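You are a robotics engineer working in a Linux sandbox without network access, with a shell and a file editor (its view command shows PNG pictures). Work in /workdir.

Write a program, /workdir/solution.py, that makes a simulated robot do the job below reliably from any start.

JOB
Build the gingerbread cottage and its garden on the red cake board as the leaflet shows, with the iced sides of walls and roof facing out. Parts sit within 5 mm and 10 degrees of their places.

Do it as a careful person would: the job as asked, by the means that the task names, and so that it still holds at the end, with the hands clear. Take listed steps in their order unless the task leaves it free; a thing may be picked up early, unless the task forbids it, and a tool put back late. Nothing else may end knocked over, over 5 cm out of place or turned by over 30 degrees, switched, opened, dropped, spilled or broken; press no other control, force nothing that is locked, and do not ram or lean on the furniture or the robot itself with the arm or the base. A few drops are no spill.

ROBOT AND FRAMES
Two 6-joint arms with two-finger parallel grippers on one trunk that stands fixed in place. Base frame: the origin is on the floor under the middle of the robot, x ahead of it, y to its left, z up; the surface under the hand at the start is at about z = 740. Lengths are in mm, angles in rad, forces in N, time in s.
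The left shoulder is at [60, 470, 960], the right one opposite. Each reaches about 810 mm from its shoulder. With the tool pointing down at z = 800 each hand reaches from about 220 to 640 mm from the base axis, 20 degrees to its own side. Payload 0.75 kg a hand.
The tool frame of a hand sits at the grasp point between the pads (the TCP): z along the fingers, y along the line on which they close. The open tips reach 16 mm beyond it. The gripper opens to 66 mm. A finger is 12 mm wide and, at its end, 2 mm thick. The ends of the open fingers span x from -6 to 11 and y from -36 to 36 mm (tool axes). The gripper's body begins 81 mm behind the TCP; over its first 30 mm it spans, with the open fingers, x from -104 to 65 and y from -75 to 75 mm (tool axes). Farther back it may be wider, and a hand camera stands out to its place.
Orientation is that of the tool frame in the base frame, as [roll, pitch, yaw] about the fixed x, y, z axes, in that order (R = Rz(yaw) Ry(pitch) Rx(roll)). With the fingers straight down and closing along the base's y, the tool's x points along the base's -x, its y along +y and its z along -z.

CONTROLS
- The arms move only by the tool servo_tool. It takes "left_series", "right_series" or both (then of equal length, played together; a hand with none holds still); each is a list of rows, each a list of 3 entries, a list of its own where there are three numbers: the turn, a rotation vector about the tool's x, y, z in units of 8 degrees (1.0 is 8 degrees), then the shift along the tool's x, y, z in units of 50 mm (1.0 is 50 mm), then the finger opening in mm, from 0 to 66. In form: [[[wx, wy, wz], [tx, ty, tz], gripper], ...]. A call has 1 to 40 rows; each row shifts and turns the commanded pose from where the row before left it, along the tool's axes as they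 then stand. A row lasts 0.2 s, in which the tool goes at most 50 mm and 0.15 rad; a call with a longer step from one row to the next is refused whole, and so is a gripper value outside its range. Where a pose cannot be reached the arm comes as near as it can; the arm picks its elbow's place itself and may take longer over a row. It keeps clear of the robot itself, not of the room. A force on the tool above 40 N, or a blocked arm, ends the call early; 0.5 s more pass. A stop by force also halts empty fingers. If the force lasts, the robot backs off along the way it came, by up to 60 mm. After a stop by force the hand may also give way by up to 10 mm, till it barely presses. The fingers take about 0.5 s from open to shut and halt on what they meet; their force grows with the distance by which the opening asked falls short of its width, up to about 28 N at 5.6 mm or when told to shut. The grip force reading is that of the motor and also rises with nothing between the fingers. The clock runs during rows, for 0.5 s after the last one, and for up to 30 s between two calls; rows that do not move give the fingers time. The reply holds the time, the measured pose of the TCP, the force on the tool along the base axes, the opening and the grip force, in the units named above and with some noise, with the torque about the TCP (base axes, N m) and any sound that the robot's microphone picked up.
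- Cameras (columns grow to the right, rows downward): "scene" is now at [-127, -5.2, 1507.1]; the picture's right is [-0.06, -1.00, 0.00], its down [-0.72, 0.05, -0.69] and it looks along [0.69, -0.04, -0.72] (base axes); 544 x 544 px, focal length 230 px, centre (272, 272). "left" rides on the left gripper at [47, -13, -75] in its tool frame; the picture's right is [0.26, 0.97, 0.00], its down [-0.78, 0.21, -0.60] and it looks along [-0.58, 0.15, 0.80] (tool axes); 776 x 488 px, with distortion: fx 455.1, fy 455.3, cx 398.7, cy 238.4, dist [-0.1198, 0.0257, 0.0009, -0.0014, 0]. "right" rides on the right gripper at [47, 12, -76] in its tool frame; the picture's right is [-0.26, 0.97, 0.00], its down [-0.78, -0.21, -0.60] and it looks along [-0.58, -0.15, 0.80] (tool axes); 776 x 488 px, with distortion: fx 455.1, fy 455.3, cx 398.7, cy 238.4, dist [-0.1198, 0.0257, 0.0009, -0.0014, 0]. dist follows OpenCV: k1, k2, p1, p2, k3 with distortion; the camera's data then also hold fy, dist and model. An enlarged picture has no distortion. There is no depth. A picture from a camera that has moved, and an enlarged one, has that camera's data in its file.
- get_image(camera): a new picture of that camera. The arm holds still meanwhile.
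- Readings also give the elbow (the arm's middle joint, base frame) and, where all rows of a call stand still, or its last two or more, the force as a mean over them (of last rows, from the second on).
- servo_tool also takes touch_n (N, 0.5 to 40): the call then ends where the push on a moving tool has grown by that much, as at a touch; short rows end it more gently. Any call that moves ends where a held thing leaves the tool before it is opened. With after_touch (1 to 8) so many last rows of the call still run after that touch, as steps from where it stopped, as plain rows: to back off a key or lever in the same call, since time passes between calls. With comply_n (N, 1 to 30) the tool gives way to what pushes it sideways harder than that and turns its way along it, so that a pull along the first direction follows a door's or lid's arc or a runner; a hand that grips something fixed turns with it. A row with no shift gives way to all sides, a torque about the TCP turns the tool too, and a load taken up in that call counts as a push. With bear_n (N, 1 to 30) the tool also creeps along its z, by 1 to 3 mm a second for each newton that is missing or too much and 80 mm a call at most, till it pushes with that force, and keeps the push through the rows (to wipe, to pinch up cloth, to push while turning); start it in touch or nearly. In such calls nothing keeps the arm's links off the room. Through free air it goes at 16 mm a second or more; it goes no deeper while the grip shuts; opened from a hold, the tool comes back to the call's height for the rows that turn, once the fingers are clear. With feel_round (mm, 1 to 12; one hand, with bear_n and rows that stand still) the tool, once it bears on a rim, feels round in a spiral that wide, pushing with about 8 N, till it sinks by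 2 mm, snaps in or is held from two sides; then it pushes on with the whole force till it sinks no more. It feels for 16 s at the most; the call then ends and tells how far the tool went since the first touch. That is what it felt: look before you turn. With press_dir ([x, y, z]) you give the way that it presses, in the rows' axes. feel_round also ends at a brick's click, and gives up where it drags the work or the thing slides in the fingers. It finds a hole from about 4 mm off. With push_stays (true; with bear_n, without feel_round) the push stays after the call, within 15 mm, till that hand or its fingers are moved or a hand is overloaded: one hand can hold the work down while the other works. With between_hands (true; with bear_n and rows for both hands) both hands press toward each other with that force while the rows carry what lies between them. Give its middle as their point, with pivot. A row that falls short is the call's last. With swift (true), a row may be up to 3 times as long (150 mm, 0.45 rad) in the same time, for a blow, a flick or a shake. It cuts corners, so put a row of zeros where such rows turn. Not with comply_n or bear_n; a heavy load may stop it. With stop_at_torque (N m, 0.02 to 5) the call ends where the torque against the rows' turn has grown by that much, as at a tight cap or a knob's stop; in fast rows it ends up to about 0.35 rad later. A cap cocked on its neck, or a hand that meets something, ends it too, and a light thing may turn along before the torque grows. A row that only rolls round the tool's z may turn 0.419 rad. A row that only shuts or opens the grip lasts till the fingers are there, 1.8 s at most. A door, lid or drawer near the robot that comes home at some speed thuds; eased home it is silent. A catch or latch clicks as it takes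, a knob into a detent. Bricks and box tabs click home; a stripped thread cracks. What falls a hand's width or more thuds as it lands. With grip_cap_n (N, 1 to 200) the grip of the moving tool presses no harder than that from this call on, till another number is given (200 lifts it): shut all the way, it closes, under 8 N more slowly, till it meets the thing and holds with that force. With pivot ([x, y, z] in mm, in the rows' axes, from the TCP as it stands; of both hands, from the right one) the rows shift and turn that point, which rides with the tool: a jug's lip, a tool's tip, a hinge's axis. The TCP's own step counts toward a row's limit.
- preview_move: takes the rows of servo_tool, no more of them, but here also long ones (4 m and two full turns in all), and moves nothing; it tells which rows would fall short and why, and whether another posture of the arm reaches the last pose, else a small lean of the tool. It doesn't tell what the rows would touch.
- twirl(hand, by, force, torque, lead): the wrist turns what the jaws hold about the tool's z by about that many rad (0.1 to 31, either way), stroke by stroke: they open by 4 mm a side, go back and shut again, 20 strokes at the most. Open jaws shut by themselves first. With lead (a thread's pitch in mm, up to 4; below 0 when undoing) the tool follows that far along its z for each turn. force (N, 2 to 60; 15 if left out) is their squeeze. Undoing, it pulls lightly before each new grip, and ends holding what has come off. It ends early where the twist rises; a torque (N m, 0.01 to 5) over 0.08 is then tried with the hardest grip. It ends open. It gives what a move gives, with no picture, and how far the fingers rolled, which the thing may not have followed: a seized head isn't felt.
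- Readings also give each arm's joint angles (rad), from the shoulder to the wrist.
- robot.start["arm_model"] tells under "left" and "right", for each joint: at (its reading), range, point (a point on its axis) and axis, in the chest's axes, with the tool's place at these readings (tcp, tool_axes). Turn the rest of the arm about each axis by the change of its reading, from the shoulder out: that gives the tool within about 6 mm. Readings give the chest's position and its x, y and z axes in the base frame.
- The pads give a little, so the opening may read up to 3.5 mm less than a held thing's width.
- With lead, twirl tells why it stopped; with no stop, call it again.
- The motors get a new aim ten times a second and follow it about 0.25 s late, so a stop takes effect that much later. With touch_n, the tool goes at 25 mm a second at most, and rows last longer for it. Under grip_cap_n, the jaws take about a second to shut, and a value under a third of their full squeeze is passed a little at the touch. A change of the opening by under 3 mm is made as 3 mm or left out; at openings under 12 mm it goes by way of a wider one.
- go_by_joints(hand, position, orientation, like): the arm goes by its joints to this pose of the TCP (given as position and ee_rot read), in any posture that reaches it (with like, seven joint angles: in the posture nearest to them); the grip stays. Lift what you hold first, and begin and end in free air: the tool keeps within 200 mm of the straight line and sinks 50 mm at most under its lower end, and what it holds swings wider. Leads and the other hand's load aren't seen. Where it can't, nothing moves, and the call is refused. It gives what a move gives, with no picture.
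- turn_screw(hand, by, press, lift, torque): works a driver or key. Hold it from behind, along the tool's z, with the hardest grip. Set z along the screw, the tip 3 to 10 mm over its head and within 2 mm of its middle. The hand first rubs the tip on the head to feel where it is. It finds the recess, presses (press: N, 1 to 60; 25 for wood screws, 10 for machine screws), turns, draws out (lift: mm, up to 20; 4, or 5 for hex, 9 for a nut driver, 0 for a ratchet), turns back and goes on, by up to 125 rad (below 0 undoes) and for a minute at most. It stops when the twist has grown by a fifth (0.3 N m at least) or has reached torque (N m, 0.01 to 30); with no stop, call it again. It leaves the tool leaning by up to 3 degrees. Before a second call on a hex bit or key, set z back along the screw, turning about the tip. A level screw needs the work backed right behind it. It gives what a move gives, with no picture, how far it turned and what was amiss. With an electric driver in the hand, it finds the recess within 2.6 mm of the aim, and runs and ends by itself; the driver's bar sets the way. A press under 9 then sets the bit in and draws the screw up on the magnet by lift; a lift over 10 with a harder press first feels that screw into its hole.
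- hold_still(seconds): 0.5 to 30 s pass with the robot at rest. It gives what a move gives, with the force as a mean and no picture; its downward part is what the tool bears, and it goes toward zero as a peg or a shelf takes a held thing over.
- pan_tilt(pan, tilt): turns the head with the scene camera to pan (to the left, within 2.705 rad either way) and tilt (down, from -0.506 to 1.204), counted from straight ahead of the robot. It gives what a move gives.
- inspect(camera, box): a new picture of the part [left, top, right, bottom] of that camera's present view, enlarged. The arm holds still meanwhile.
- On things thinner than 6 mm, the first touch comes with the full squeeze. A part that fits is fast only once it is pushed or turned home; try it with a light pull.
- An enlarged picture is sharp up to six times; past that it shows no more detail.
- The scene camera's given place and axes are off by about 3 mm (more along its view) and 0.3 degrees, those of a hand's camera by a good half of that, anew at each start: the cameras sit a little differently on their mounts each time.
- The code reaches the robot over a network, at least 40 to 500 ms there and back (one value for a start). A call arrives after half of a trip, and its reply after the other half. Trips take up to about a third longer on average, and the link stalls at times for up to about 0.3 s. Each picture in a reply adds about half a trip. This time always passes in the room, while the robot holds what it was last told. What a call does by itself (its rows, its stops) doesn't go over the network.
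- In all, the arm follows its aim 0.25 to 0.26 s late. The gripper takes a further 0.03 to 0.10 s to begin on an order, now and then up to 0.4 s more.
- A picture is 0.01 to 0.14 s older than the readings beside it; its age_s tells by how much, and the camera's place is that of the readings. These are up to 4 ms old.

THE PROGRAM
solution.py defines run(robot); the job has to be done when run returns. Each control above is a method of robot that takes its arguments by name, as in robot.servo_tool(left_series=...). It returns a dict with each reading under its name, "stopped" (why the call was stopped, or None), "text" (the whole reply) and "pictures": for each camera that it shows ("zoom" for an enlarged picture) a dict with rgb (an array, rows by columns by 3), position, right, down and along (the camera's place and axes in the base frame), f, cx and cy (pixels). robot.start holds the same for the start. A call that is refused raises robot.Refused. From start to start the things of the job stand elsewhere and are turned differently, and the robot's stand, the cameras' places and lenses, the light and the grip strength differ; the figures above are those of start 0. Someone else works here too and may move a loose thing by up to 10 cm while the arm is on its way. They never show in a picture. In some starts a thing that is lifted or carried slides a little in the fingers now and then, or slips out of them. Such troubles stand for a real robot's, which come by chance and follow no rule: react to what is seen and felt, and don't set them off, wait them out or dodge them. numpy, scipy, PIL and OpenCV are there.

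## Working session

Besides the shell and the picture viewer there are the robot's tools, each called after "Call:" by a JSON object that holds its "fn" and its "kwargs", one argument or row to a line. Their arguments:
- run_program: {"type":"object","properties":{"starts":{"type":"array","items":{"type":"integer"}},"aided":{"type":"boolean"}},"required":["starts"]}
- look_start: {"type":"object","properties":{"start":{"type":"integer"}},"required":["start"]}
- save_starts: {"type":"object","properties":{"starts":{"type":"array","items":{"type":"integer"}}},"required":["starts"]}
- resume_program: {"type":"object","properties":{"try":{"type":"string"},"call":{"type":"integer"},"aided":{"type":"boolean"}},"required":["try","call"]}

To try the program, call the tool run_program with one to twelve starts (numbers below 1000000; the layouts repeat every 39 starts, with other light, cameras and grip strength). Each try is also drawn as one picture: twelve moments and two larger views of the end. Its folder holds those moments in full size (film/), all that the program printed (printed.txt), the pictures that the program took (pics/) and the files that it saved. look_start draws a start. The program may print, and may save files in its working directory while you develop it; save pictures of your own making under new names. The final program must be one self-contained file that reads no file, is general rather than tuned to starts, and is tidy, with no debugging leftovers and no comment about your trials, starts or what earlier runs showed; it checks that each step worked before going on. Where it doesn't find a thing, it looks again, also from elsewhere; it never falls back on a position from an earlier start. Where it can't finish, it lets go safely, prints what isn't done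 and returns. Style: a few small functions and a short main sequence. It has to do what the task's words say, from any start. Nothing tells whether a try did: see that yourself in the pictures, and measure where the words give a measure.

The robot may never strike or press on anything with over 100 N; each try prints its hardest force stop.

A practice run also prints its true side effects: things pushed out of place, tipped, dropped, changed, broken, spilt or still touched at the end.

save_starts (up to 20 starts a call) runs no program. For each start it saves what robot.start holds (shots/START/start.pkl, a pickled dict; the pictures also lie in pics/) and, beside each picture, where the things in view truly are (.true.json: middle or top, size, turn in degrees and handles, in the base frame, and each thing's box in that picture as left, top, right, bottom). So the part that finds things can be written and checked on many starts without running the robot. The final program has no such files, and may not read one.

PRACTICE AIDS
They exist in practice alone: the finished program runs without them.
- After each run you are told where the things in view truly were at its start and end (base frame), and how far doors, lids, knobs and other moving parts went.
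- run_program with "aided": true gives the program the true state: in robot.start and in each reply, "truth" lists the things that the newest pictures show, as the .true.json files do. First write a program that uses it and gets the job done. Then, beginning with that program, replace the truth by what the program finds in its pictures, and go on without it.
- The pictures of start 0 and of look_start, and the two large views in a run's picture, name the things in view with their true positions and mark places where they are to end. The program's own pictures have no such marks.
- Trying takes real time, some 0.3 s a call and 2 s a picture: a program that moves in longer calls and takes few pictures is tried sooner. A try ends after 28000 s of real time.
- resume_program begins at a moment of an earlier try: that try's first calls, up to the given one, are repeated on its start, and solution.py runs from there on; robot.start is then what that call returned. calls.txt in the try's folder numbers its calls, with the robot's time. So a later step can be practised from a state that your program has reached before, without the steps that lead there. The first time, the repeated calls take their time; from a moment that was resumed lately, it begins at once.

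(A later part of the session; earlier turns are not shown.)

View /workdir/tmp/a.png

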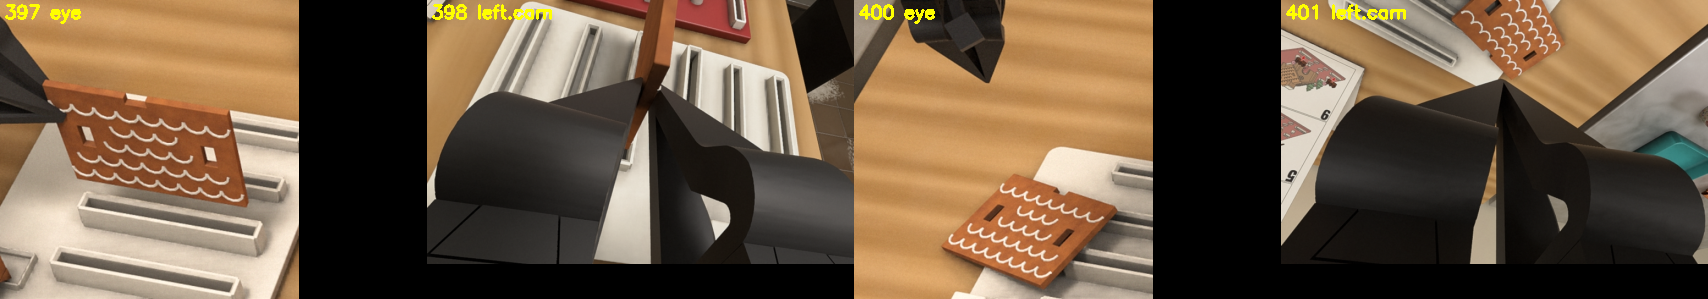

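```bash
cd /workdir && ls && wc -l src/*.py dev/*.py && cat src/a_geometry.py && cat dev/params.json
```

```text
dev
pics
runs
shots
solution.py
src
start0
tmp
   121 src/a_geometry.py
   272 src/b_shapes.py
   327 src/c_vision.py
   150 src/d_hand.py
   219 src/e_plan.py
   184 src/f_bench.py
   139 src/g_skills.py
   104 dev/ba.py
    59 dev/ba2.py
    45 dev/base.py
     8 dev/build.py
    24 dev/e1.py
    32 dev/e2.py
    34 dev/e3.py
    24 dev/e4.py
    51 dev/e5.py
    39 dev/fake.py
    84 dev/hooks.py
    17 dev/k2.py
    34 dev/kin.py
    23 dev/layouts.py
    25 dev/lib.py
     5 dev/mont.py
     9 dev/montage.py
    35 dev/pt.py
    14 dev/pt2.py
    33 dev/rec.py
    15 dev/state.py
    31 dev/vt.py
    28 dev/x1.py
  2185 total
"""Builds the gingerbread cottage and its garden on the cake board.

The program keeps a model of every thing on the table and fits it to the camera pictures.
Each part is picked, passed between the hands where needed, steered over its place by sight,
eased in and checked. Lengths are in mm, poses are 4 x 4 matrices.
"""
import itertools
from collections import namedtuple
from functools import cached_property

import cv2
import numpy as np
from numpy.linalg import inv, norm
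from scipy.spatial import cKDTree
from scipy.spatial.transform import Rotation

TABLE = 740.0
PLATE = 12.0
SLOPE = 40.0
X, Y, Z = np.eye(3)
RANDOM = np.random.default_rng(1)


class Setback(Exception):
    """A step didn't work, so it has to be looked at and tried again."""


# ---------------------------------------------------------------- poses

def pose(rotation=np.eye(3), position=(0, 0, 0)):
    matrix = np.zeros(np.shape(rotation)[:-2] + (4, 4))
    matrix[..., :3, :3], matrix[..., :3, 3], matrix[..., 3, 3] = rotation, position, 1
    return matrix


def shift(x=0.0, y=0.0, z=0.0):
    return pose(position=(x, y, z))


def turn(axis, degrees):
    return pose(Rotation.from_rotvec(np.multiply.outer(np.radians(degrees), axis)).as_matrix())


def apply(matrix, points):
    offset = matrix[:3, 3] if matrix.ndim == 2 else matrix[:, None, :3, 3]
    return np.asarray(points, float) @ matrix[..., :3, :3].swapaxes(-1, -2) + offset


def unit(vectors):
    return vectors / (norm(vectors, axis=-1, keepdims=True) + 1e-12)


def rotation_vector(matrix):
    return Rotation.from_matrix(matrix[..., :3, :3]).as_rotvec()


def gap(a, b):
    """Distance in mm and angle in degrees between two poses."""
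    return norm((a - b)[..., :3, 3], axis=-1), np.degrees(norm(rotation_vector(inv(a) @ b), axis=-1))


def frame(z, x, position=(0, 0, 0)):
    """The pose with this z axis whose x axis is nearest to x."""
    z = unit(np.asarray(z, float))
    x = unit(x - z * (z * x).sum(-1, keepdims=True))
    return pose(np.stack([x, np.cross(z, x), z], -1), position)


def straight(a, b, count):
    """Poses along the straight way from a to b."""
    step, shares = inv(a) @ b, np.linspace(0, 1, count)[:, None]
    return a @ pose(Rotation.from_rotvec(shares * rotation_vector(step)).as_matrix(), shares * step[:3, 3])


def thinned(points, spacing):
    """One of the points from each cell of a grid."""
    return points[np.unique(np.round(points / spacing), axis=0, return_index=True)[1]]


# ---------------------------------------------------------------- arm kinematics

SHOULDER = {'left': np.array([60, 470, 960.0]), 'right': np.array([60, -470, 960.0])}
MIRROR = {'left': np.array([-1, 1, 1, -1, 1, -1]), 'right': np.ones(6)}
UPPER_ARM, FOREARM, HAND = np.array([59.55, 0, 300]), 300.0, 199.8


def spin(axis, angle):
    """Rotation matrices about axis number 0, 1 or 2."""
    i, j = (axis + 1) % 3, (axis + 2) % 3
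    matrix = np.zeros(np.shape(angle) + (3, 3))
    matrix[..., axis, axis] = 1
    matrix[..., i, i] = matrix[..., j, j] = np.cos(angle)
    matrix[..., j, i], matrix[..., i, j] = np.sin(angle), -np.sin(angle)
    return matrix


def links(side, joints):
    """Poses of the upper arm, the forearm and the tool."""
    q = (joints * MIRROR[side]).T
    upper = pose(spin(2, q[0]) @ spin(1, q[1]), SHOULDER[side])
    fore = upper @ pose(spin(1, q[2]) @ spin(2, q[3]), UPPER_ARM)
    return upper, fore, fore @ pose(spin(1, q[4]) @ spin(2, q[5]), FOREARM * Z) @ shift(z=HAND)


def tool_pose(side, joints):
    return links(side, joints)[2]


def joints_for(side, tool):
    """Joint angles for a tool pose or an array of them; NaN where the arm is too short."""
    wrist = tool[..., :3, 3] - HAND * tool[..., :3, 2] - SHOULDER[side]
    upper, crook = norm(UPPER_ARM), np.arctan2(UPPER_ARM[0], UPPER_ARM[2])
    cosine = ((wrist ** 2).sum(-1) - upper ** 2 - FOREARM ** 2) / (2 * upper * FOREARM)
    bend = np.arccos(np.where(abs(cosine) <= 1, cosine, np.nan))
    waist = np.arctan2(wrist[..., 1], wrist[..., 0])
    lean = (np.arctan2(norm(wrist[..., :2], axis=-1), wrist[..., 2]) - crook
            - np.arctan2(FOREARM * np.sin(bend), upper + FOREARM * np.cos(bend)))
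    rest = (spin(2, waist) @ spin(1, lean + bend + crook)).swapaxes(-1, -2) @ tool[..., :3, :3]
    hand = [np.arctan2(rest[..., 1, 2], rest[..., 0, 2]), np.arccos(rest[..., 2, 2].clip(-1, 1)),
            np.arctan2(rest[..., 2, 1], -rest[..., 2, 0])]
    return np.stack([waist, lean, bend + crook] + hand, -1) * MIRROR[side]
{"bar_w": 5.4, "bar_b": 2.05, "eave": 55.52, "house": 45.84, "doorx": -23.52, "doory": -18.97, "tx0": 85.96, "ty": 107.96, "tx1": 15.76, "ly": 95.21, "lx": -46.33, "fy": 97.09, "fx": -102.68, "rx0": -61.58, "rx1": -103.62, "ry": 30.07, "slots_y": -18.94, "ttx": 69.62, "tcy": 49.95, "tcy2": -30.2, "tcx": -0.23, "trx": -124.6, "try": 24.93, "try0": 0.21, "fi6": 4.73, "fi7": 19.07, "fz1": -51.16, "fx1": -26.93, "fx2": 26.91, "fi4": 4.63, "fi5": 22.13, "fz2": -43.43, "fx3": -24.71, "fx4": 28.19, "fz3": -32.39, "fx5": -21.08, "fx6": 20.01, "fi2": 4.23, "fi3": 19.53, "fz4": 16.8, "fx7": -1.9, "fx8": 7.83, "fi0": 0, "fi1": 1.6, "rail_l": 73.23, "play": 1.07, "rail_h": 8.9, "bar_d": 2.51, "stop_l": 12.74, "stop_s": 131.48, "stop_h": 8.97, "bl": 248.9, "bw": 279.42, "door_h": 11.23, "lap": 5.84, "trw": 8.97, "tree_h": 11.96, "fence_h": 11.33, "c0": 9.61, "c1": 7.89, "c2": 3.45, "c_h": 16.28, "r0": 13.93, "r1": 12.88, "r2": 9.77, "r3": 10.0, "r_h": 5.35, "hw": 6.1, "hb": 2.07, "h0": 12.33, "h1": 20.02, "h2": 12.85, "rox": 0.63, "rl": 318.8, "rw": 227.3, "h3": 12.82, "h4": 5.24, "toy0": -0.33, "tl": 297.99, "tw": 229.13, "h5": 12.54, "h6": 12.44, "tc0": 7.97, "tc1": 6.7, "tc_h": 16.32, "tr_0": 12.94, "tr_1": 9.49, "tr_h": 4.19, "wslot": 31.97, "slot_w": 3.66, "wwx": 18.87, "wwz": 34.62, "wwh": 10.97, "ice_w": 1.12, "ice_h": 0.62, "notchx": 7.85, "notchz": 86.07, "holew": 4.54, "hole0": 37.93, "hole1": 57.44, "scz": 14.12, "scd": 16.2, "scr": 7.98, "tab0": 51.39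, "tab1": 35.95, "tabh": 10.1, "dw3": 43.73, "dw1": 8.51, "dw2": 39.82, "dw0": 29.81, "gslot": 33.92, "rwz": 78.72, "rwr": 11.03, "archr": 16.99, "archz": 31.29, "gwz": 34.52, "gwh": 14.06, "do0": 30.25, "do1": 8.76, "do2": 37.92, "doz": 28.17, "dor": 6.2, "chx": 15.1, "chy": 12.32, "chz": 11.06, "chtop": 33.92, "tox": 3.43, "toy": 6.0, "toz": -1.13, "tr0": 16.56, "tr1": 10.48, "tr2": 36.79, "tr3": 17.64, "tr4": 5.69, "tr5": 54.83, "tr6": 10.57, "ga0": 21.78, "ga1": 40.98, "ga3": 6.17, "ga2": 58.44, "fe0": 27.95, "fe1": 21.78, "fe2": 14.42, "fe3": 31.91, "ballz": 52.5, "ballr": 10.4, "stick": 2.5, "gd0": 8.87, "gd1": 8.82, "gd2": 8.62, "gd3": 6.74, "gd4": 3.0, "bar_r": 1.5, "roy": 3.57, "gx5": -19.67, "gx6": 18.58, "gy2": 5.31, "gy3": 22.82, "gz0": 17.15, "gx7": -1.02, "gx8": 8.82, "gy0": -0.13, "gy1": 1.73, "ra": 15.06, "rb": 27.88, "rc": -51.66, "rd": 27.54, "re": -45.2, "rf": 24.69, "rg": -40.66, "rh": 19.86, "ri": -33.97, "rj": 26.07, "rk": 6.78}
```

```bash
cd /workdir && cat src/b_shapes.py
```

```text
# ---------------------------------------------------------------- shapes

WHITE, SHADED, RED, CHERRY = (230, 222, 208), (175, 168, 156), (172, 52, 46), (215, 55, 48)
GINGER, GREEN, WOOD, DARK = (185, 108, 54), (55, 135, 58), (190, 142, 82), (48, 45, 45)
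PINK, PURPLE, YELLOW = (230, 90, 135), (110, 42, 155), (225, 168, 35)
UPRIGHT = turn(X, 90)


class Shape:
    """A solid given as faces: (loops of corners, colour), the outer loop counter-clockwise."""

    def __init__(self, faces, grain=3):
        self.faces, self.grain = faces, grain
        loops = [(k, loop) for k, (face, _) in enumerate(faces) for loop in face]
        self.face = np.concatenate([[k] * len(loop) for k, loop in loops])
        self.edges = np.concatenate([np.stack([loop, np.roll(loop, -1, 0)], 1) for _, loop in loops])
        self.normals = unit(np.array([np.cross(f[0], np.roll(f[0], -1, 0)).sum(0) for f, _ in faces]))
        self.anchors = np.array([face[0].mean(0) for face, _ in faces])
        self.colours = np.array([colour for _, colour in faces], np.float32)
        low, high = self.edges.min((0, 1)), self.edges.max((0, 1))
        self.middle, self.radius = (low + high) / 2, norm(high - low) / 2

    @cached_property
    def cloud(self):
        """Points all over the surface."""
        points = []
        for (loops, _), normal in zip(self.faces, self.normals):
            plane = frame(normal, loops[0][1] - loops[0][0], loops[0][0])
            spots, inset = insets([apply(inv(plane), loop)[:, :2] for loop in loops], self.grain)
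            points.append(apply(plane, level(spots[inset > -0.7], 0)))
        return thinned(np.concatenate(points), 0.7 * self.grain)


def insets(loops, spacing):
    """A grid over a flat face with holes, and how far within its edges each spot lies."""
    ranges = [np.linspace(a, b, int((b - a) / spacing) + 2) for a, b in zip(loops[0].min(0), loops[0].max(0))]
    spots = list(itertools.product(*ranges))
    outer, *holes = [[cv2.pointPolygonTest(loop, spot, True) for spot in spots] for loop in map(np.float32, loops)]
    return np.array(spots), np.min([outer, *-np.array(holes)], 0)


def moved(matrix, faces):
    return [([apply(matrix, loop) for loop in loops], colour) for loops, colour in faces]


def level(outline, z):
    return np.column_stack([outline, np.full(len(outline), z)]).astype(float)


def rectangle(x0, x1, y0, y1):
    return np.array([(x0, y0), (x1, y0), (x1, y1), (x0, y1)], float)


def arc(x, y, radius, start=0, end=360, steps=16):
    angles = np.radians(np.linspace(start, end, steps + 1))
    return np.column_stack([x + radius * np.cos(angles), y + radius * np.sin(angles)])


def mirrored(half):
    """A whole outline from its right half, listed upward."""
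    return np.array(list(half) + [(-x, y) for x, y in half[::-1] if x], float)


def sleeve(rings, colour):
    return [([np.array([a[i - 1], a[i], b[i], b[i - 1]])], colour)
            for a, b in zip(rings, rings[1:]) for i in range(len(a))]


def loft(rings, colour):
    return sleeve(rings, colour) + [([rings[0][::-1]], colour), ([rings[-1]], colour)]


def prism(outline, z0, z1, colour):
    return loft([level(outline, z0), level(outline, z1)], colour)


def box(x0, x1, y0, y1, z0, z1, colour):
    return prism(rectangle(x0, x1, y0, y1), z0, z1, colour)


def circles(profile):
    return [level(arc(0, 0, radius)[:-1], z) for radius, z in profile]


def collar(foot, top, mouth, bore, height, throat):
    """A round socket."""
    return (sleeve(circles([(foot, 0), (top, height), (mouth, height)]), WHITE)
            + sleeve(circles([(mouth, height), (bore, throat), (bore, 0)]), SHADED))


def bars(length, span, height):
    """Two bevelled bars along x with a gap of span between them."""
    near, thick, bevel = span / 2, p('bar_w', 5), p('bar_b', 2)
    section = [(near, 0), (near + thick, 0), (near + thick, height - p('bar_r', 0.8)), (near + thick - p('bar_r', 0.8), height),
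               (near + bevel, height), (near, height - p('bar_d', 3))]
    bar = moved(frame(X, Y), prism(section, -length / 2, length / 2, WHITE))
    bar[0] = (bar[0][0], SHADED)
    return bar + moved(turn(Z, 180), bar)


def socket(width, height, depth=6.0):
    """A frame of bars round a foot that is width along x and depth along y."""
    play, lap = p('play', 1.4), p('lap', 5)
    return (bars(width + play + lap, depth + play, height)
            + moved(turn(Z, 90), bars(depth + play + lap, width + play, height)))


def slab(length, width, radius, colour):
    x, y = length / 2 - radius, width / 2 - radius
    corners = [(x, y), (-x, y), (-x, -y), (x, -y)]
    outline = np.vstack([arc(*c, radius, 90 * k, 90 * k + 90, 3) for k, c in enumerate(corners)])
    return prism(outline, -PLATE, 0, colour)


def cookie(outline, icing, colour=GINGER, holes=(), both_sides=False):
    """A flat part, x across, z up and iced on its -y side."""
    rings = [outline] + [hole[::-1] for hole in holes]
    faces = [([level(r, 3) for r in rings], colour), ([level(r, -3)[::-1] for r in rings], colour)]
    for ring in rings:
        faces += sleeve([level(ring, -3), level(ring, 3)], colour)
    for line in icing:
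        line = np.array(line, float)
        beside = unit(np.gradient(line, axis=0)) @ [[0, -1], [1, 0]] * p('ice_w', 0.95)
        band = [([level(np.vstack([line + beside, (line - beside)[::-1]]), 3 + p('ice_h', 0.7))], WHITE)]
        faces += band + (moved(turn(Y, 180), band) if both_sides else [])
    return Shape(moved(UPRIGHT, faces))


def window(x, z, half):
    steps = (-half, 0, half)
    return ([[(x - half, z + d), (x + half, z + d)] for d in steps]
            + [[(x + d, z - half), (x + d, z + half)] for d in steps])


def slot(mouth, end):
    """The outline of a cross-lap slot at x = 45, from its inner to its outer lip."""
    half, lip = p('slot_w', 3.7), mouth + np.sign(end - mouth) * 2
    return [(43 - half, mouth), (45 - half, lip), (45 - half, end), (45 + half, end),
            (45 + half, lip), (47 + half, mouth)]


PEAK = p('eave', 56) + 65 * np.tan(np.radians(SLOPE))


def wall_shape():
    outline = mirrored([(65, 0), (65, 66)] + slot(66, p('wslot', 32))[::-1])
    x, z, half = p('wwx', 19), p('wwz', 33), p('wwh', 11)
    return cookie(outline, window(x, z, half) + window(-x, z, half))


def gable_shape(with_door):
    a, b, top = p('tab0', 52.4), p('tab1', 36.4), p('tabh', 9.5)
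    tab = np.array([(a, 0), (a, top - 2), (a - 2, top), (b + 2, top), (b, top - 2), (b, 0)])
    tab = apply(shift(0, PEAK) @ turn(Z, -SLOPE), level(tab, 0))[:, :2]
    doorway = [(0, p('dw3', 43)), (p('dw1', 9.2), p('dw2', 39.2)), (13, p('dw0', 30)), (13, 0)] if with_door else []
    outline = mirrored(doorway + slot(0, p('gslot', 34)) + [(65, 0), (65, p('eave', 56)), *tab, (0, PEAK)])
    z, r = p('rwz', 77), p('rwr', 10.7)
    icing = [arc(0, z, r), [(-r, z), (r, z)], [(0, z - r), (0, z + r)]]
    r = p('archr', 17)
    arch = [[(r, 2), *arc(0, p('archz', 30), r, 0, 180, 8), (-r, 2)]]
    return cookie(outline, icing + (arch if with_door else window(0, p('gwz', 33), p('gwh', 14))))


def roof_shape():
    x, z = p('notchx', 5.5), p('notchz', 87.2)
    outline = mirrored([(65, 0), (65, 92), (x, 92), (x, z)])
    h = p('holew', 4.5)
    holes = [rectangle(x - h, x + h, p('hole0', 38.5), p('hole1', 56.8)) for x in (-45, 45)]
    icing = [arc(16 * k - 8 * (count - 1), p('scz', 12.5) + p('scd', 16) * row, p('scr', 7.8), 180, 360, 5)
             for row, count in enumerate((8, 7, 4, 3, 8)) for k in range(count)]
    return cookie(outline, icing, holes=holes)


def door_shape():
    outline = mirrored([(10.5, 0), (12, 1.5), (12, p('do0', 30)), (p('do1', 8.5), p('do2', 38.5)), (0, 42)])
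    return cookie(outline, [arc(0, p('doz', 27.5), p('dor', 6))], CHERRY, both_sides=True)


def tree_shape():
    w = p('trw', 9.5)
    outline = mirrored([(w - 3, 0), (w, 3), (w, p('tr0', 16)), (23, p('tr0', 16)), (p('tr1', 11), p('tr2', 36)), (p('tr3', 17.3), p('tr2', 36)),
                        (p('tr4', 6.5), p('tr5', 54)), (p('tr6', 11.5), p('tr5', 54)), (0, 72)])
    icing = [[(-x, z + sag), (-x / 2, z), (x / 2, z), (x, z + sag)]
             for x, z, sag in ((15, p('ga0', 20.7), 3), (11, p('ga1', 39.7), 3), (p('ga3', 6), p('ga2', 57), 2))]
    return cookie(outline, icing, GREEN, both_sides=True)


def fence_shape():
    z = p('fe0', 28)
    outline = mirrored([(25, 0), (27, 2), (27, z), (18, 37), (9, z), (0, 37)])
    icing = [[(-24, p('fe1', 20.5)), (24, p('fe1', 20.5))]] + [[(x, p('fe2', 13)), (x, p('fe3', 30.5))] for x in (-18, 0, 18)]
    return cookie(outline, icing, both_sides=True)


def chimney_shape():
    x, y, z, top = p('chx', 15), p('chy', 12), p('chz', 11.5), p('chtop', 32.5)
    section = mirrored([(x - z / np.tan(np.radians(SLOPE)), z), (x, 0), (x, top)])
    return Shape(moved(UPRIGHT, prism(section, -y, y, GINGER)) + box(-16, 16, -13, 13, top, 38, WHITE)
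                 + box(-p('tox', 3), p('tox', 3), -p('toy', 4), p('toy', 4), p('toz', 0.5), z, GINGER))


def lollipop_shape():
    ball = arc(0, p('ballz', 52.5), p('ballr', 10.4), -76, 76, 6)
    return Shape(loft(circles(ball), PINK) + loft(circles([(p('stick', 2.5), 0), (p('stick', 2.5), 43)]), WHITE))


def gumdrop_shape(colour):
    return Shape(loft(circles([(p('gd0', 8.8), 0), (p('gd1', 9), 4), (p('gd2', 8.5), 11), (p('gd3', 6.7), 16), (p('gd4', 3), 19.3)]), colour))


ACROSS = turn(Z, -90)
HOUSE = shift(p('house', 45))
DOOR_PLACE = shift(p('doorx', -22), p('doory', -18.5))
TREE_PLACES = [shift(x, y) @ ACROSS for x, y in ((p('tx0', 88), p('ty', 110)), (p('tx1', 18), p('ty', 110)), (p('tx0', 88), -p('ty', 110)))]
LOLLIPOP_PLACES = [shift(p('lx', -46), y) for y in (p('ly', 95), -p('ly', 95))]
FENCE_PLACES = [shift(p('fx', -102), y) @ ACROSS for y in (p('fy', 98), -p('fy', 98))]
RING_PLACES = [shift(x, y) for x in (p('rx0', -62), p('rx1', -105)) for y in (p('ry', 30), -p('ry', 30))]
RACK_SLOTS = [shift(54 * k - 135, -20) @ ACROSS for k in range(6)]
RACK_DOOR, RACK_CHIMNEY = shift(-110, -20 + 110), shift(-35, -20 + 110) @ ACROSS
TRAY_TREES = [shift(p('ttx', 70), y) @ ACROSS for y in (75, 0, -75)]
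TRAY_FENCES = [shift(p('ttx', 70) - 130, y) @ ACROSS for y in (50, -50)]
TRAY_CONES = [shift(p('tcx', 0), y) for y in (p('tcy', 50), p('tcy2', -30))]
TRAY_RINGS = [shift(p('trx', -125), y * p('try', 25) + p('try0', 0)) for y in (-3, -1, 1, 3)]


def spread(places, faces):
    return [face for place in places for face in moved(place, faces)]


def board_shape():
    rails = bars(p('rail_l', 74), 6 + p('play', 1.4), p('rail_h', 7)) + moved(turn(Z, 90), bars(p('stop_l', 13), p('stop_s', 131.4), p('stop_h', 7)))
    return Shape(slab(p('bl', 250), p('bw', 280), 1.5, RED) + spread([HOUSE @ shift(y=45), HOUSE @ shift(y=-45)], rails)
                 + moved(DOOR_PLACE, socket(24, p('door_h', 12))) + spread(TREE_PLACES, socket(2 * p('trw', 9.5), p('tree_h', 12)))
                 + spread(FENCE_PLACES, socket(54, p('fence_h', 12)))
                 + spread(LOLLIPOP_PLACES, collar(p('c0', 9.7), p('c1', 7.8), p('c2', 3.3), p('c2', 3.3), p('c_h', 16), 15))
                 + spread(RING_PLACES, collar(p('r0', 13.5), p('r1', 13), p('r2', 10.3), p('r3', 10), p('r_h', 6), 2)))


def rack_shape():
    holders = [face for place, height in zip(RACK_SLOTS, (p('h0', 12), p('h0', 12), p('h1', 22), p('h1', 22), p('h2', 14), p('h2', 14)))
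               for face in moved(place, socket(130, height))]
    return Shape(moved(shift(p('rox', 0), p('roy', 0)), slab(p('rl', 318), p('rw', 228), 10, WHITE)) + holders + moved(RACK_DOOR, socket(24, p('h3', 12)))
                 + moved(RACK_CHIMNEY, socket(30, p('h4', 5), 24)))


def tray_shape():
    return Shape(moved(shift(0, p('toy0', 0)), slab(p('tl', 290), p('tw', 225), 10, WHITE)) + spread(TRAY_TREES, socket(2 * p('trw', 9.5), p('h5', 12)))
                 + spread(TRAY_FENCES, socket(54, p('h6', 12)))
                 + spread(TRAY_CONES, collar(p('tc0', 8), p('tc1', 6.5), 3.3, 3.3, p('tc_h', 16), 15))
                 + spread(TRAY_RINGS, collar(p('tr_0', 12.5), p('tr_0', 12.5), p('tr_1', 10), p('tr_1', 10), p('tr_h', 3), 2)))


def leaflet_shape():
    return Shape(moved(shift(190, 0, -PLATE) @ turn(Y, 20), box(0, 4, -215, 215, 0, 297, WHITE)), grain=8)


def finger_shapes(sign):
    """The wedge and the root of the finger on the tool's +y or -y side, with its pad at y = 0."""
    wedge = loft([level(rectangle(-20.5, 17.7, 5.3, 22.9), -32.2), level(rectangle(-1.9, 7.9, -0.1, 1.7), 16)], DARK)
    outline = mirrored([(18, -70), (28, -53), (27.5, -46.3), (24.7, -42), (17, -32.2)])
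    root = moved(UPRIGHT, prism(outline, -26, -6.8, DARK))
    return [Shape([([face[::sign] * (1, sign, 1)], DARK) for (face,), _ in faces]) for faces in (wedge, root)]


def palm_shape(side):
    """The gripper's rail, motor, cameras and wrist."""
    lens = -13 if side == 'left' else 13
    return Shape(box(-20, 20, -75, 75, -95, -70, DARK) + box(-34, 32, -35, 35, -94, -80, DARK)
                 + box(-38, 15, -17, 17, -165, -93, DARK) + box(-114, -38, -22, 22, -134, -92, DARK)
                 + box(30, 64, lens - 9, lens + 9, -91, -77, DARK) + box(-22, 22, -28, 28, -220, -135, DARK), grain=6)
```

```bash
cd /workdir && cat src/c_vision.py
```

```text
# ---------------------------------------------------------------- the model and its pictures

SURE, DOUBTFUL = 0.5, 0.3


class Body:
    """A thing in the model; local is its pose in its parent's frame."""

    def __init__(self, name, shape=None, parent=None, local=np.eye(4), sharp=True):
        self.name, self.shape, self.parent, self.local, self.sharp = name, shape, parent, local, sharp

    @property
    def pose(self):
        return self.parent.pose @ self.local if self.parent else self.local

    @property
    def centre(self):
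        return apply(self.pose, self.shape.middle)

    def put(self, where, parent):
        self.parent, self.local = parent, inv(parent.pose) @ where if parent else where

    def rides_on(self, other):
        return self is other or (self.parent is not None and self.parent.rides_on(other))

    def twists(self):
        """The body's six freedoms in its own frame, as rows of (shift, turn)."""
        return np.diag([1, 1, 1] + [np.radians(1)] * 3)

    def nudge(self, step):
        self.local = self.local @ pose(Rotation.from_rotvec(np.radians(step[3:])).as_matrix(), step[:3])


def tones(rgb):
    """Brightness and two hues, on a log scale so that their steps ignore the light."""
    mix = np.array([[1, 1, 1], [3, -3, 0], [0, 3, -3]], np.float32) / 3
    return cv2.GaussianBlur(cv2.transform(np.log(rgb + np.float32(25)), mix), (0, 0), 0.9)


def near_clipped(edges, face, near=5.0):
    """Cuts the faces' edges at a plane just ahead of the camera."""
    behind = edges[:, :, 2] < near
    cut = behind[:, 0] != behind[:, 1]
    a, b = edges[cut, 0], edges[cut, 1]
    crossings = a + (b - a) * ((near - a[:, 2]) / (b[:, 2] - a[:, 2]))[:, None]
    stubs = np.stack([np.where(behind[cut, :1], b, a), crossings], 1)
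    whole = ~behind.any(1)
    return (np.concatenate([edges[whole], stubs, crossings.reshape(-1, 2, 3)]),
            np.concatenate([face[whole], face[cut], face[cut][::2]]))


def runs(starts, counts):
    """For ranges of integers: which range each member belongs to, and the members."""
    which = np.repeat(np.arange(len(counts)), counts)
    return which, np.arange(len(which)) + (starts - np.cumsum(counts) + counts)[which]


def rasterise(corners, face, planes, width, height):
    """The nearest face at each pixel, as nearness * 2 ** 16 + its number + 1."""
    (u0, v0), (u1, v1) = corners.transpose(1, 2, 0)
    top, bottom = np.ceil(np.sort([v0, v1], 0) - 0.5).clip(0, height).astype(int)
    edge, row = runs(top, bottom - top)
    column = np.ceil(u0[edge] + (row + 0.5 - v0[edge]) * (u1 - u0)[edge] / (v1 - v0)[edge] - 0.5)
    crossings = np.sort((face[edge] * height + row) * (width + 1) + column.clip(0, width).astype(int))
    line, first = np.divmod(crossings[::2], width + 1)
    span, column = runs(first, crossings[1::2] - crossings[::2])
    face, row = np.divmod(line, height)
    a, b, c = planes[face].T * 1e9
    nearness = (a[span] * column + (a / 2 + b * (row + 0.5) + c)[span]).astype(int)
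    keys = np.zeros(height * width, int)
    np.maximum.at(keys, (row * width)[span] + column, (nearness << 16) + (face + 1)[span])
    return keys.reshape(height, width)


class View:
    """A picture together with the body of the camera that took it."""

    def __init__(self, camera, picture):
        self.camera, self.rgb = camera, picture['rgb']
        self.focal, self.centre = picture['f'], np.array([picture['cx'], picture['cy']])
        self.size = np.array(self.rgb.shape[1::-1]) // 8 * 8
        self.rgb = self.rgb[:self.size[1], :self.size[0]]

    def pixels(self, points):
        local = apply(inv(self.camera.pose), points)
        return local[..., :2] / local[..., 2:] * self.focal + self.centre

    def rays(self, pixels):
        """Directions to these pixels, one unit long along the camera's axis."""
        slopes = (np.asarray(pixels, float) - self.centre) / self.focal
        return np.concatenate([slopes, np.ones_like(slopes[..., :1])], -1) @ self.camera.pose[:3, :3].T

    def at_height(self, pixels, z):
        eye, rays = self.camera.pose[:3, 3], self.rays(pixels)
        return eye + rays * ((z - eye[2]) / rays[..., 2:])

    def may_show(self, body):
        corners = self.rays([(0, 0), (self.size[0], 0), self.size, (0, self.size[1])])
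        walls = unit(np.cross(corners, np.roll(corners, -1, 0)))
        return (walls @ (body.centre - self.camera.pose[:3, 3])).min() > -body.shape.radius

    def render(self, bodies, scale):
        """The model as this camera sees it: depth keys, and each face's colour and owner."""
        seen_from = inv(self.camera.pose)
        edges, faces, planes, colours, owners = [], [], [], [[WOOD]], [-1]
        for number, body in enumerate(bodies):
            shape, world = body.shape, body.pose
            local = seen_from @ world
            normals = shape.normals @ local[:3, :3].T
            offsets = (normals * apply(local, shape.anchors)).sum(1)
            front = (offsets < -1e-3)[shape.face]
            edges.append(apply(local, shape.edges[front]))
            faces.append(shape.face[front] + len(owners) - 1)
            planes.append(normals / np.minimum(offsets, -1e-3)[:, None])
            colours.append(DARK + (shape.colours - DARK) * (0.74 + 0.26 * shape.normals @ world[2, :3])[:, None])
            owners += [number] * len(normals)
        edges, faces = near_clipped(np.concatenate(edges), np.concatenate(faces))
        focal, (cx, cy) = self.focal / scale, self.centre / scale
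        planes = np.concatenate(planes) @ np.array([[1, 0, -cx], [0, 1, -cy], [0, 0, focal]]) / focal
        keys = rasterise(edges[..., :2] / edges[..., 2:] * focal + (cx, cy), faces, planes, *self.size // scale)
        return keys, np.concatenate(colours).astype(np.float32), np.array(owners)


def camera_pose(picture):
    return frame(picture['along'], np.array(picture['right']), picture['position'])


class Camera(Body):
    """Takes enlarged pictures of a ball of space."""

    def __init__(self, robot, name, parent, local):
        super().__init__(name, None, parent, local)
        self.robot, self.whole = robot, View(self, robot.start['pictures'][name])

    def box(self, centre, radius):
        depth = max(apply(inv(self.pose), centre)[2], 1)
        size, half = self.whole.size, max(radius * self.whole.focal / depth, 20)
        half = np.minimum(half * size / size[1], size / 2)
        middle = self.whole.pixels(centre).clip(half, size - half)
        return np.concatenate([middle - half, middle + half])

    def snap(self, centre, radius):
        reply = self.robot.inspect(camera=self.name, box=self.box(centre, radius).tolist())
        return View(self, reply['pictures']['zoom'])

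    def foresee(self, centre, radius):
        """The view that snap would give, without its picture."""
        box = self.box(centre, radius)
        zoom = self.whole.size[0] / (box[2] - box[0])
        cx, cy = (self.whole.centre - box[:2]) * zoom
        return View(self, {'rgb': self.whole.rgb, 'f': self.whole.focal * zoom, 'cx': cx, 'cy': cy})


class Outline:
    """Points on the model's visible edges in one view, to be matched with its picture."""

    def __init__(self, view, bodies, scale, most=260):
        bodies = [body for body in bodies if view.may_show(body)] or bodies
        keys, colours, owners = view.render(bodies, scale // 2)
        size = tuple(view.size // scale)
        drawn = cv2.resize(colours[keys & 0xFFFF], size, interpolation=cv2.INTER_AREA)
        self.drawn = tones(drawn)
        self.real = tones(cv2.resize(view.rgb, size, interpolation=cv2.INTER_AREA))
        nearest = cv2.dilate(keys.astype(float), np.ones((5, 5)))[::2, ::2].astype(int)
        slopes = np.stack(np.gradient(self.drawn, axis=(1, 0)), 2)
        owner = owners[nearest & 0xFFFF]
        on_edge = (slopes ** 2).sum((2, 3)) > 0.05 ** 2
        on_edge &= cv2.morphologyEx((keys & 0xFFFF).astype(np.uint16), cv2.MORPH_GRADIENT,
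                                    np.ones((2, 2)))[1::2, 1::2] > 0
        on_edge &= np.array([body.sharp for body in bodies] + [False])[owner]
        on_edge[:4], on_edge[-4:], on_edge[:, :4], on_edge[:, -4:] = False, False, False, False
        rows, columns = np.nonzero(on_edge)
        crowd = np.bincount(owner[rows, columns], minlength=1)[owner[rows, columns]]
        keep = RANDOM.random(len(rows)) * crowd < most * np.sqrt(crowd / most).clip(1)
        rows, columns = rows[keep], columns[keep]
        self.view, self.bodies, self.scale, self.owner = view, bodies, scale, owner[rows, columns]
        self.spots = np.column_stack([columns, rows]).astype(np.float32)
        self.slopes = slopes[rows, columns]
        self.normals = np.linalg.eigh(self.slopes @ self.slopes.swapaxes(1, 2))[1][..., 1]
        self.depths = 1e9 / (nearest[rows, columns] >> 16)

    def flow(self, free):
        """How far each point moves in the picture for one sigma of each freedom."""
        camera = self.view.camera.pose
        rays = self.view.rays((self.spots + 0.5) * self.scale)
        points, slopes = camera[:3, 3] + rays * self.depths[:, None], rays @ camera[:3, :2]
        columns = []
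        for node, sigma in free.items():
            rides = np.array([body.rides_on(node) for body in self.bodies], float)[self.owner]
            rides -= self.view.camera.rides_on(node)
            twists, at = node.twists() * np.array(sigma)[:, None], node.pose
            motion = twists[:, :3] + np.cross(twists[:, 3:], apply(inv(at), points)[:, None])
            motion = motion @ (at[:3, :3].T @ camera[:3, :3]) * (rides / self.depths)[:, None, None]
            columns.append(motion[..., :2] - motion[..., 2:] * slopes[:, None])
        return np.concatenate(columns, 1) * self.view.focal / self.scale

    def rates(self, free):
        """The part of the flow that goes across the edges."""
        return np.einsum('nkd,nd->nk', self.flow(free), self.normals)

    def profiles(self, image, reach):
        line = self.spots[:, None] + np.arange(-reach, reach + 1, dtype=np.float32)[:, None] * self.normals[:, None]
        return np.diff(cv2.remap(image, line, None, cv2.INTER_LINEAR, borderMode=cv2.BORDER_REPLICATE), axis=1)

    def likeness(self, reach):
        """For each point and each shift across its edge, the match from -1 to 1."""
        if not len(self.spots):
            return np.zeros((0, 2 * reach + 1))
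        drawn = self.profiles(self.drawn, 3) * np.hanning(8)[1:-1, None]
        real = np.lib.stride_tricks.sliding_window_view(self.profiles(self.real, reach + 3), 6, 1)
        real = real * np.hanning(8)[1:-1]
        return (2 * np.einsum('nkc,nsck->ns', drawn, real)
                / ((drawn ** 2).sum((1, 2))[:, None] + (real ** 2).sum((2, 3)) + 0.002))

    def scorer(self, flow):
        """A function that rates many trial steps by the edges that they bring into line."""
        flow = flow.astype(np.float32)
        moving = np.nonzero(abs(flow).max((1, 2)) > 0.02)[0]
        use = moving[::len(moving) // 250 + 1]
        real = np.stack(np.gradient(self.real, axis=(1, 0)), 2).reshape(*self.real.shape[:2], 6)
        real, drawn = np.pad(real, ((1, 1), (1, 1), (0, 0))), self.slopes[use].reshape(-1, 6)
        limit, power = np.array(real.shape[1::-1]) - 1, (drawn ** 2).sum(1) + 0.001

        def score(steps):
            spots = self.spots[use] + np.tensordot(steps.astype(np.float32), flow[use], (1, 1)) + 1.5
            spots = spots.clip(0, limit).astype(int)
            found = real.reshape(-1, 6).take(spots[..., 1] * real.shape[1] + spots[..., 0], 0)
            match = 2 * np.einsum('knc,nc->kn', found, drawn) / (np.einsum('knc,knc->kn', found, found) + power)
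            return (match.clip(0) ** 2).sum(1) * len(moving) / max(len(use), 1)
        return score


def rough_step(outlines, free, offset):
    """Searches the freedoms of each body in turn, widely at first and then round the best trials."""
    step = np.zeros(len(offset))
    flows = [outline.flow(free) for outline in outlines]
    for k in range(len(free)):
        own, scorers = slice(6 * k, 6 * k + 6), []
        for outline, flow in zip(outlines, flows):
            scorers.append(outline.scorer(flow[:, own]))
        best = np.zeros((1, 6))
        for width, count in ((1.2, 700), (0.4, 250), (0.2, 200), (0.1, 150), (0.05, 100)):
            trials = best[np.arange(count) % len(best)]
            trials = np.vstack([best, trials + width * RANDOM.normal(size=(count, 6))])
            merit = sum(score(trials) for score in scorers) - 0.5 * ((trials + offset[own]) ** 2).sum(1)
            best = trials[np.argsort(-merit)[:count // 30]]
        step[own] = best[0]
        for outline, flow in zip(outlines, flows):
            outline.spots = outline.spots + np.tensordot(flow[:, own], best[0], (1, 0)).astype(np.float32)
    return step


def fine_step(outlines, free, offset, reach):
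    """Robust least squares on the edges' shifts. Gives the step, each point's match and the information."""
    rates = np.concatenate([o.rates(free) for o in outlines])
    curves = np.concatenate([o.likeness(reach) for o in outlines])
    shifts, rows, step = np.arange(-reach, reach + 1), np.arange(len(rates)), np.zeros(len(offset))
    for window in np.geomspace(reach / 1.5, 0.7, 7):
        expected = rates @ step
        peak = (curves - 0.15 * ((shifts - expected[:, None]) / (window + 1)) ** 2)[:, 1:-1].argmax(1) + 1
        before, match, after = (curves[rows, peak + d] for d in (-1, 0, 1))
        found = shifts[peak] + ((after - before) / (2 * (2 * match - before - after).clip(0.02))).clip(-1, 1)
        match = match * np.exp(-0.5 * ((found - expected) / (1.3 * window)) ** 2)
        weights = (match - 0.3).clip(0)
        information = rates.T * weights @ rates + np.eye(len(step))
        step = np.linalg.solve(information, rates.T @ (weights * found) - offset)
    return step, match, information


class Fit:
    """Moves the free bodies, each within its six sigmas, till the model matches the views."""

    def __init__(self, views, bodies, sought, steady={}, rough=(8, 4)):
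        self.views, self.free = views, sought | steady
        self.sigmas = np.concatenate(list(self.free.values()))
        self.offset = np.zeros(len(self.sigmas))
        for scale in rough:
            self.advance(rough_step([Outline(v, bodies, scale) for v in views], sought, self.offset))
        for scale, reach in ((4, 5), (2, 5), (2, 3)):
            outlines = [Outline(v, bodies, scale) for v in views]
            step, matches, _ = fine_step(outlines, self.free, self.offset, reach)
            self.advance(step)
        self.matched, self.state = matches > 0.55, snapshot(self.free)
        self.owners = np.concatenate([np.array(o.bodies)[o.owner] for o in outlines])
        self.sources = np.concatenate([[o.view] * len(o.owner) for o in outlines])

    def advance(self, step):
        self.offset += step
        for node, part in zip(self.free, (step * self.sigmas).reshape(-1, 6)):
            node.nudge(part)

    def support(self, body):
        """The share of a body's visible edges that the pictures bear out."""
        own = self.owners == body
        return self.matched[own].sum() / (own.sum() + 10)

    def agreement(self, view):
        own = self.sources == view
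        return (self.matched[own].sum() + 30) / (own.sum() + 50)

    def trust(self, body):
        return min([self.support(body)] + [self.agreement(view) for view in self.views])


def snapshot(nodes):
    return {node: dict(vars(node)) for node in nodes}


def restore(state):
    for node, values in state.items():
        vars(node).update(values)
        node.nudge(np.zeros(6))


def careful_fit(views, bodies, sought, subject, steady={}):
    """Fits, and searches again more widely as long as the pictures don't bear the result out."""
    start, fits = snapshot(sought | steady), []
    for width in (1, 2, 3, 4):
        restore(start)
        fits.append(Fit(views, bodies, {node: width * np.array(sigma) for node, sigma in sought.items()}, steady))
        if fits[-1].trust(subject) > SURE:
            break
    best = max(fits, key=lambda fit: fit.trust(subject) + fit.matched.mean() + 0.04 * (fit is fits[0]))
    restore(best.state)
    return best
```

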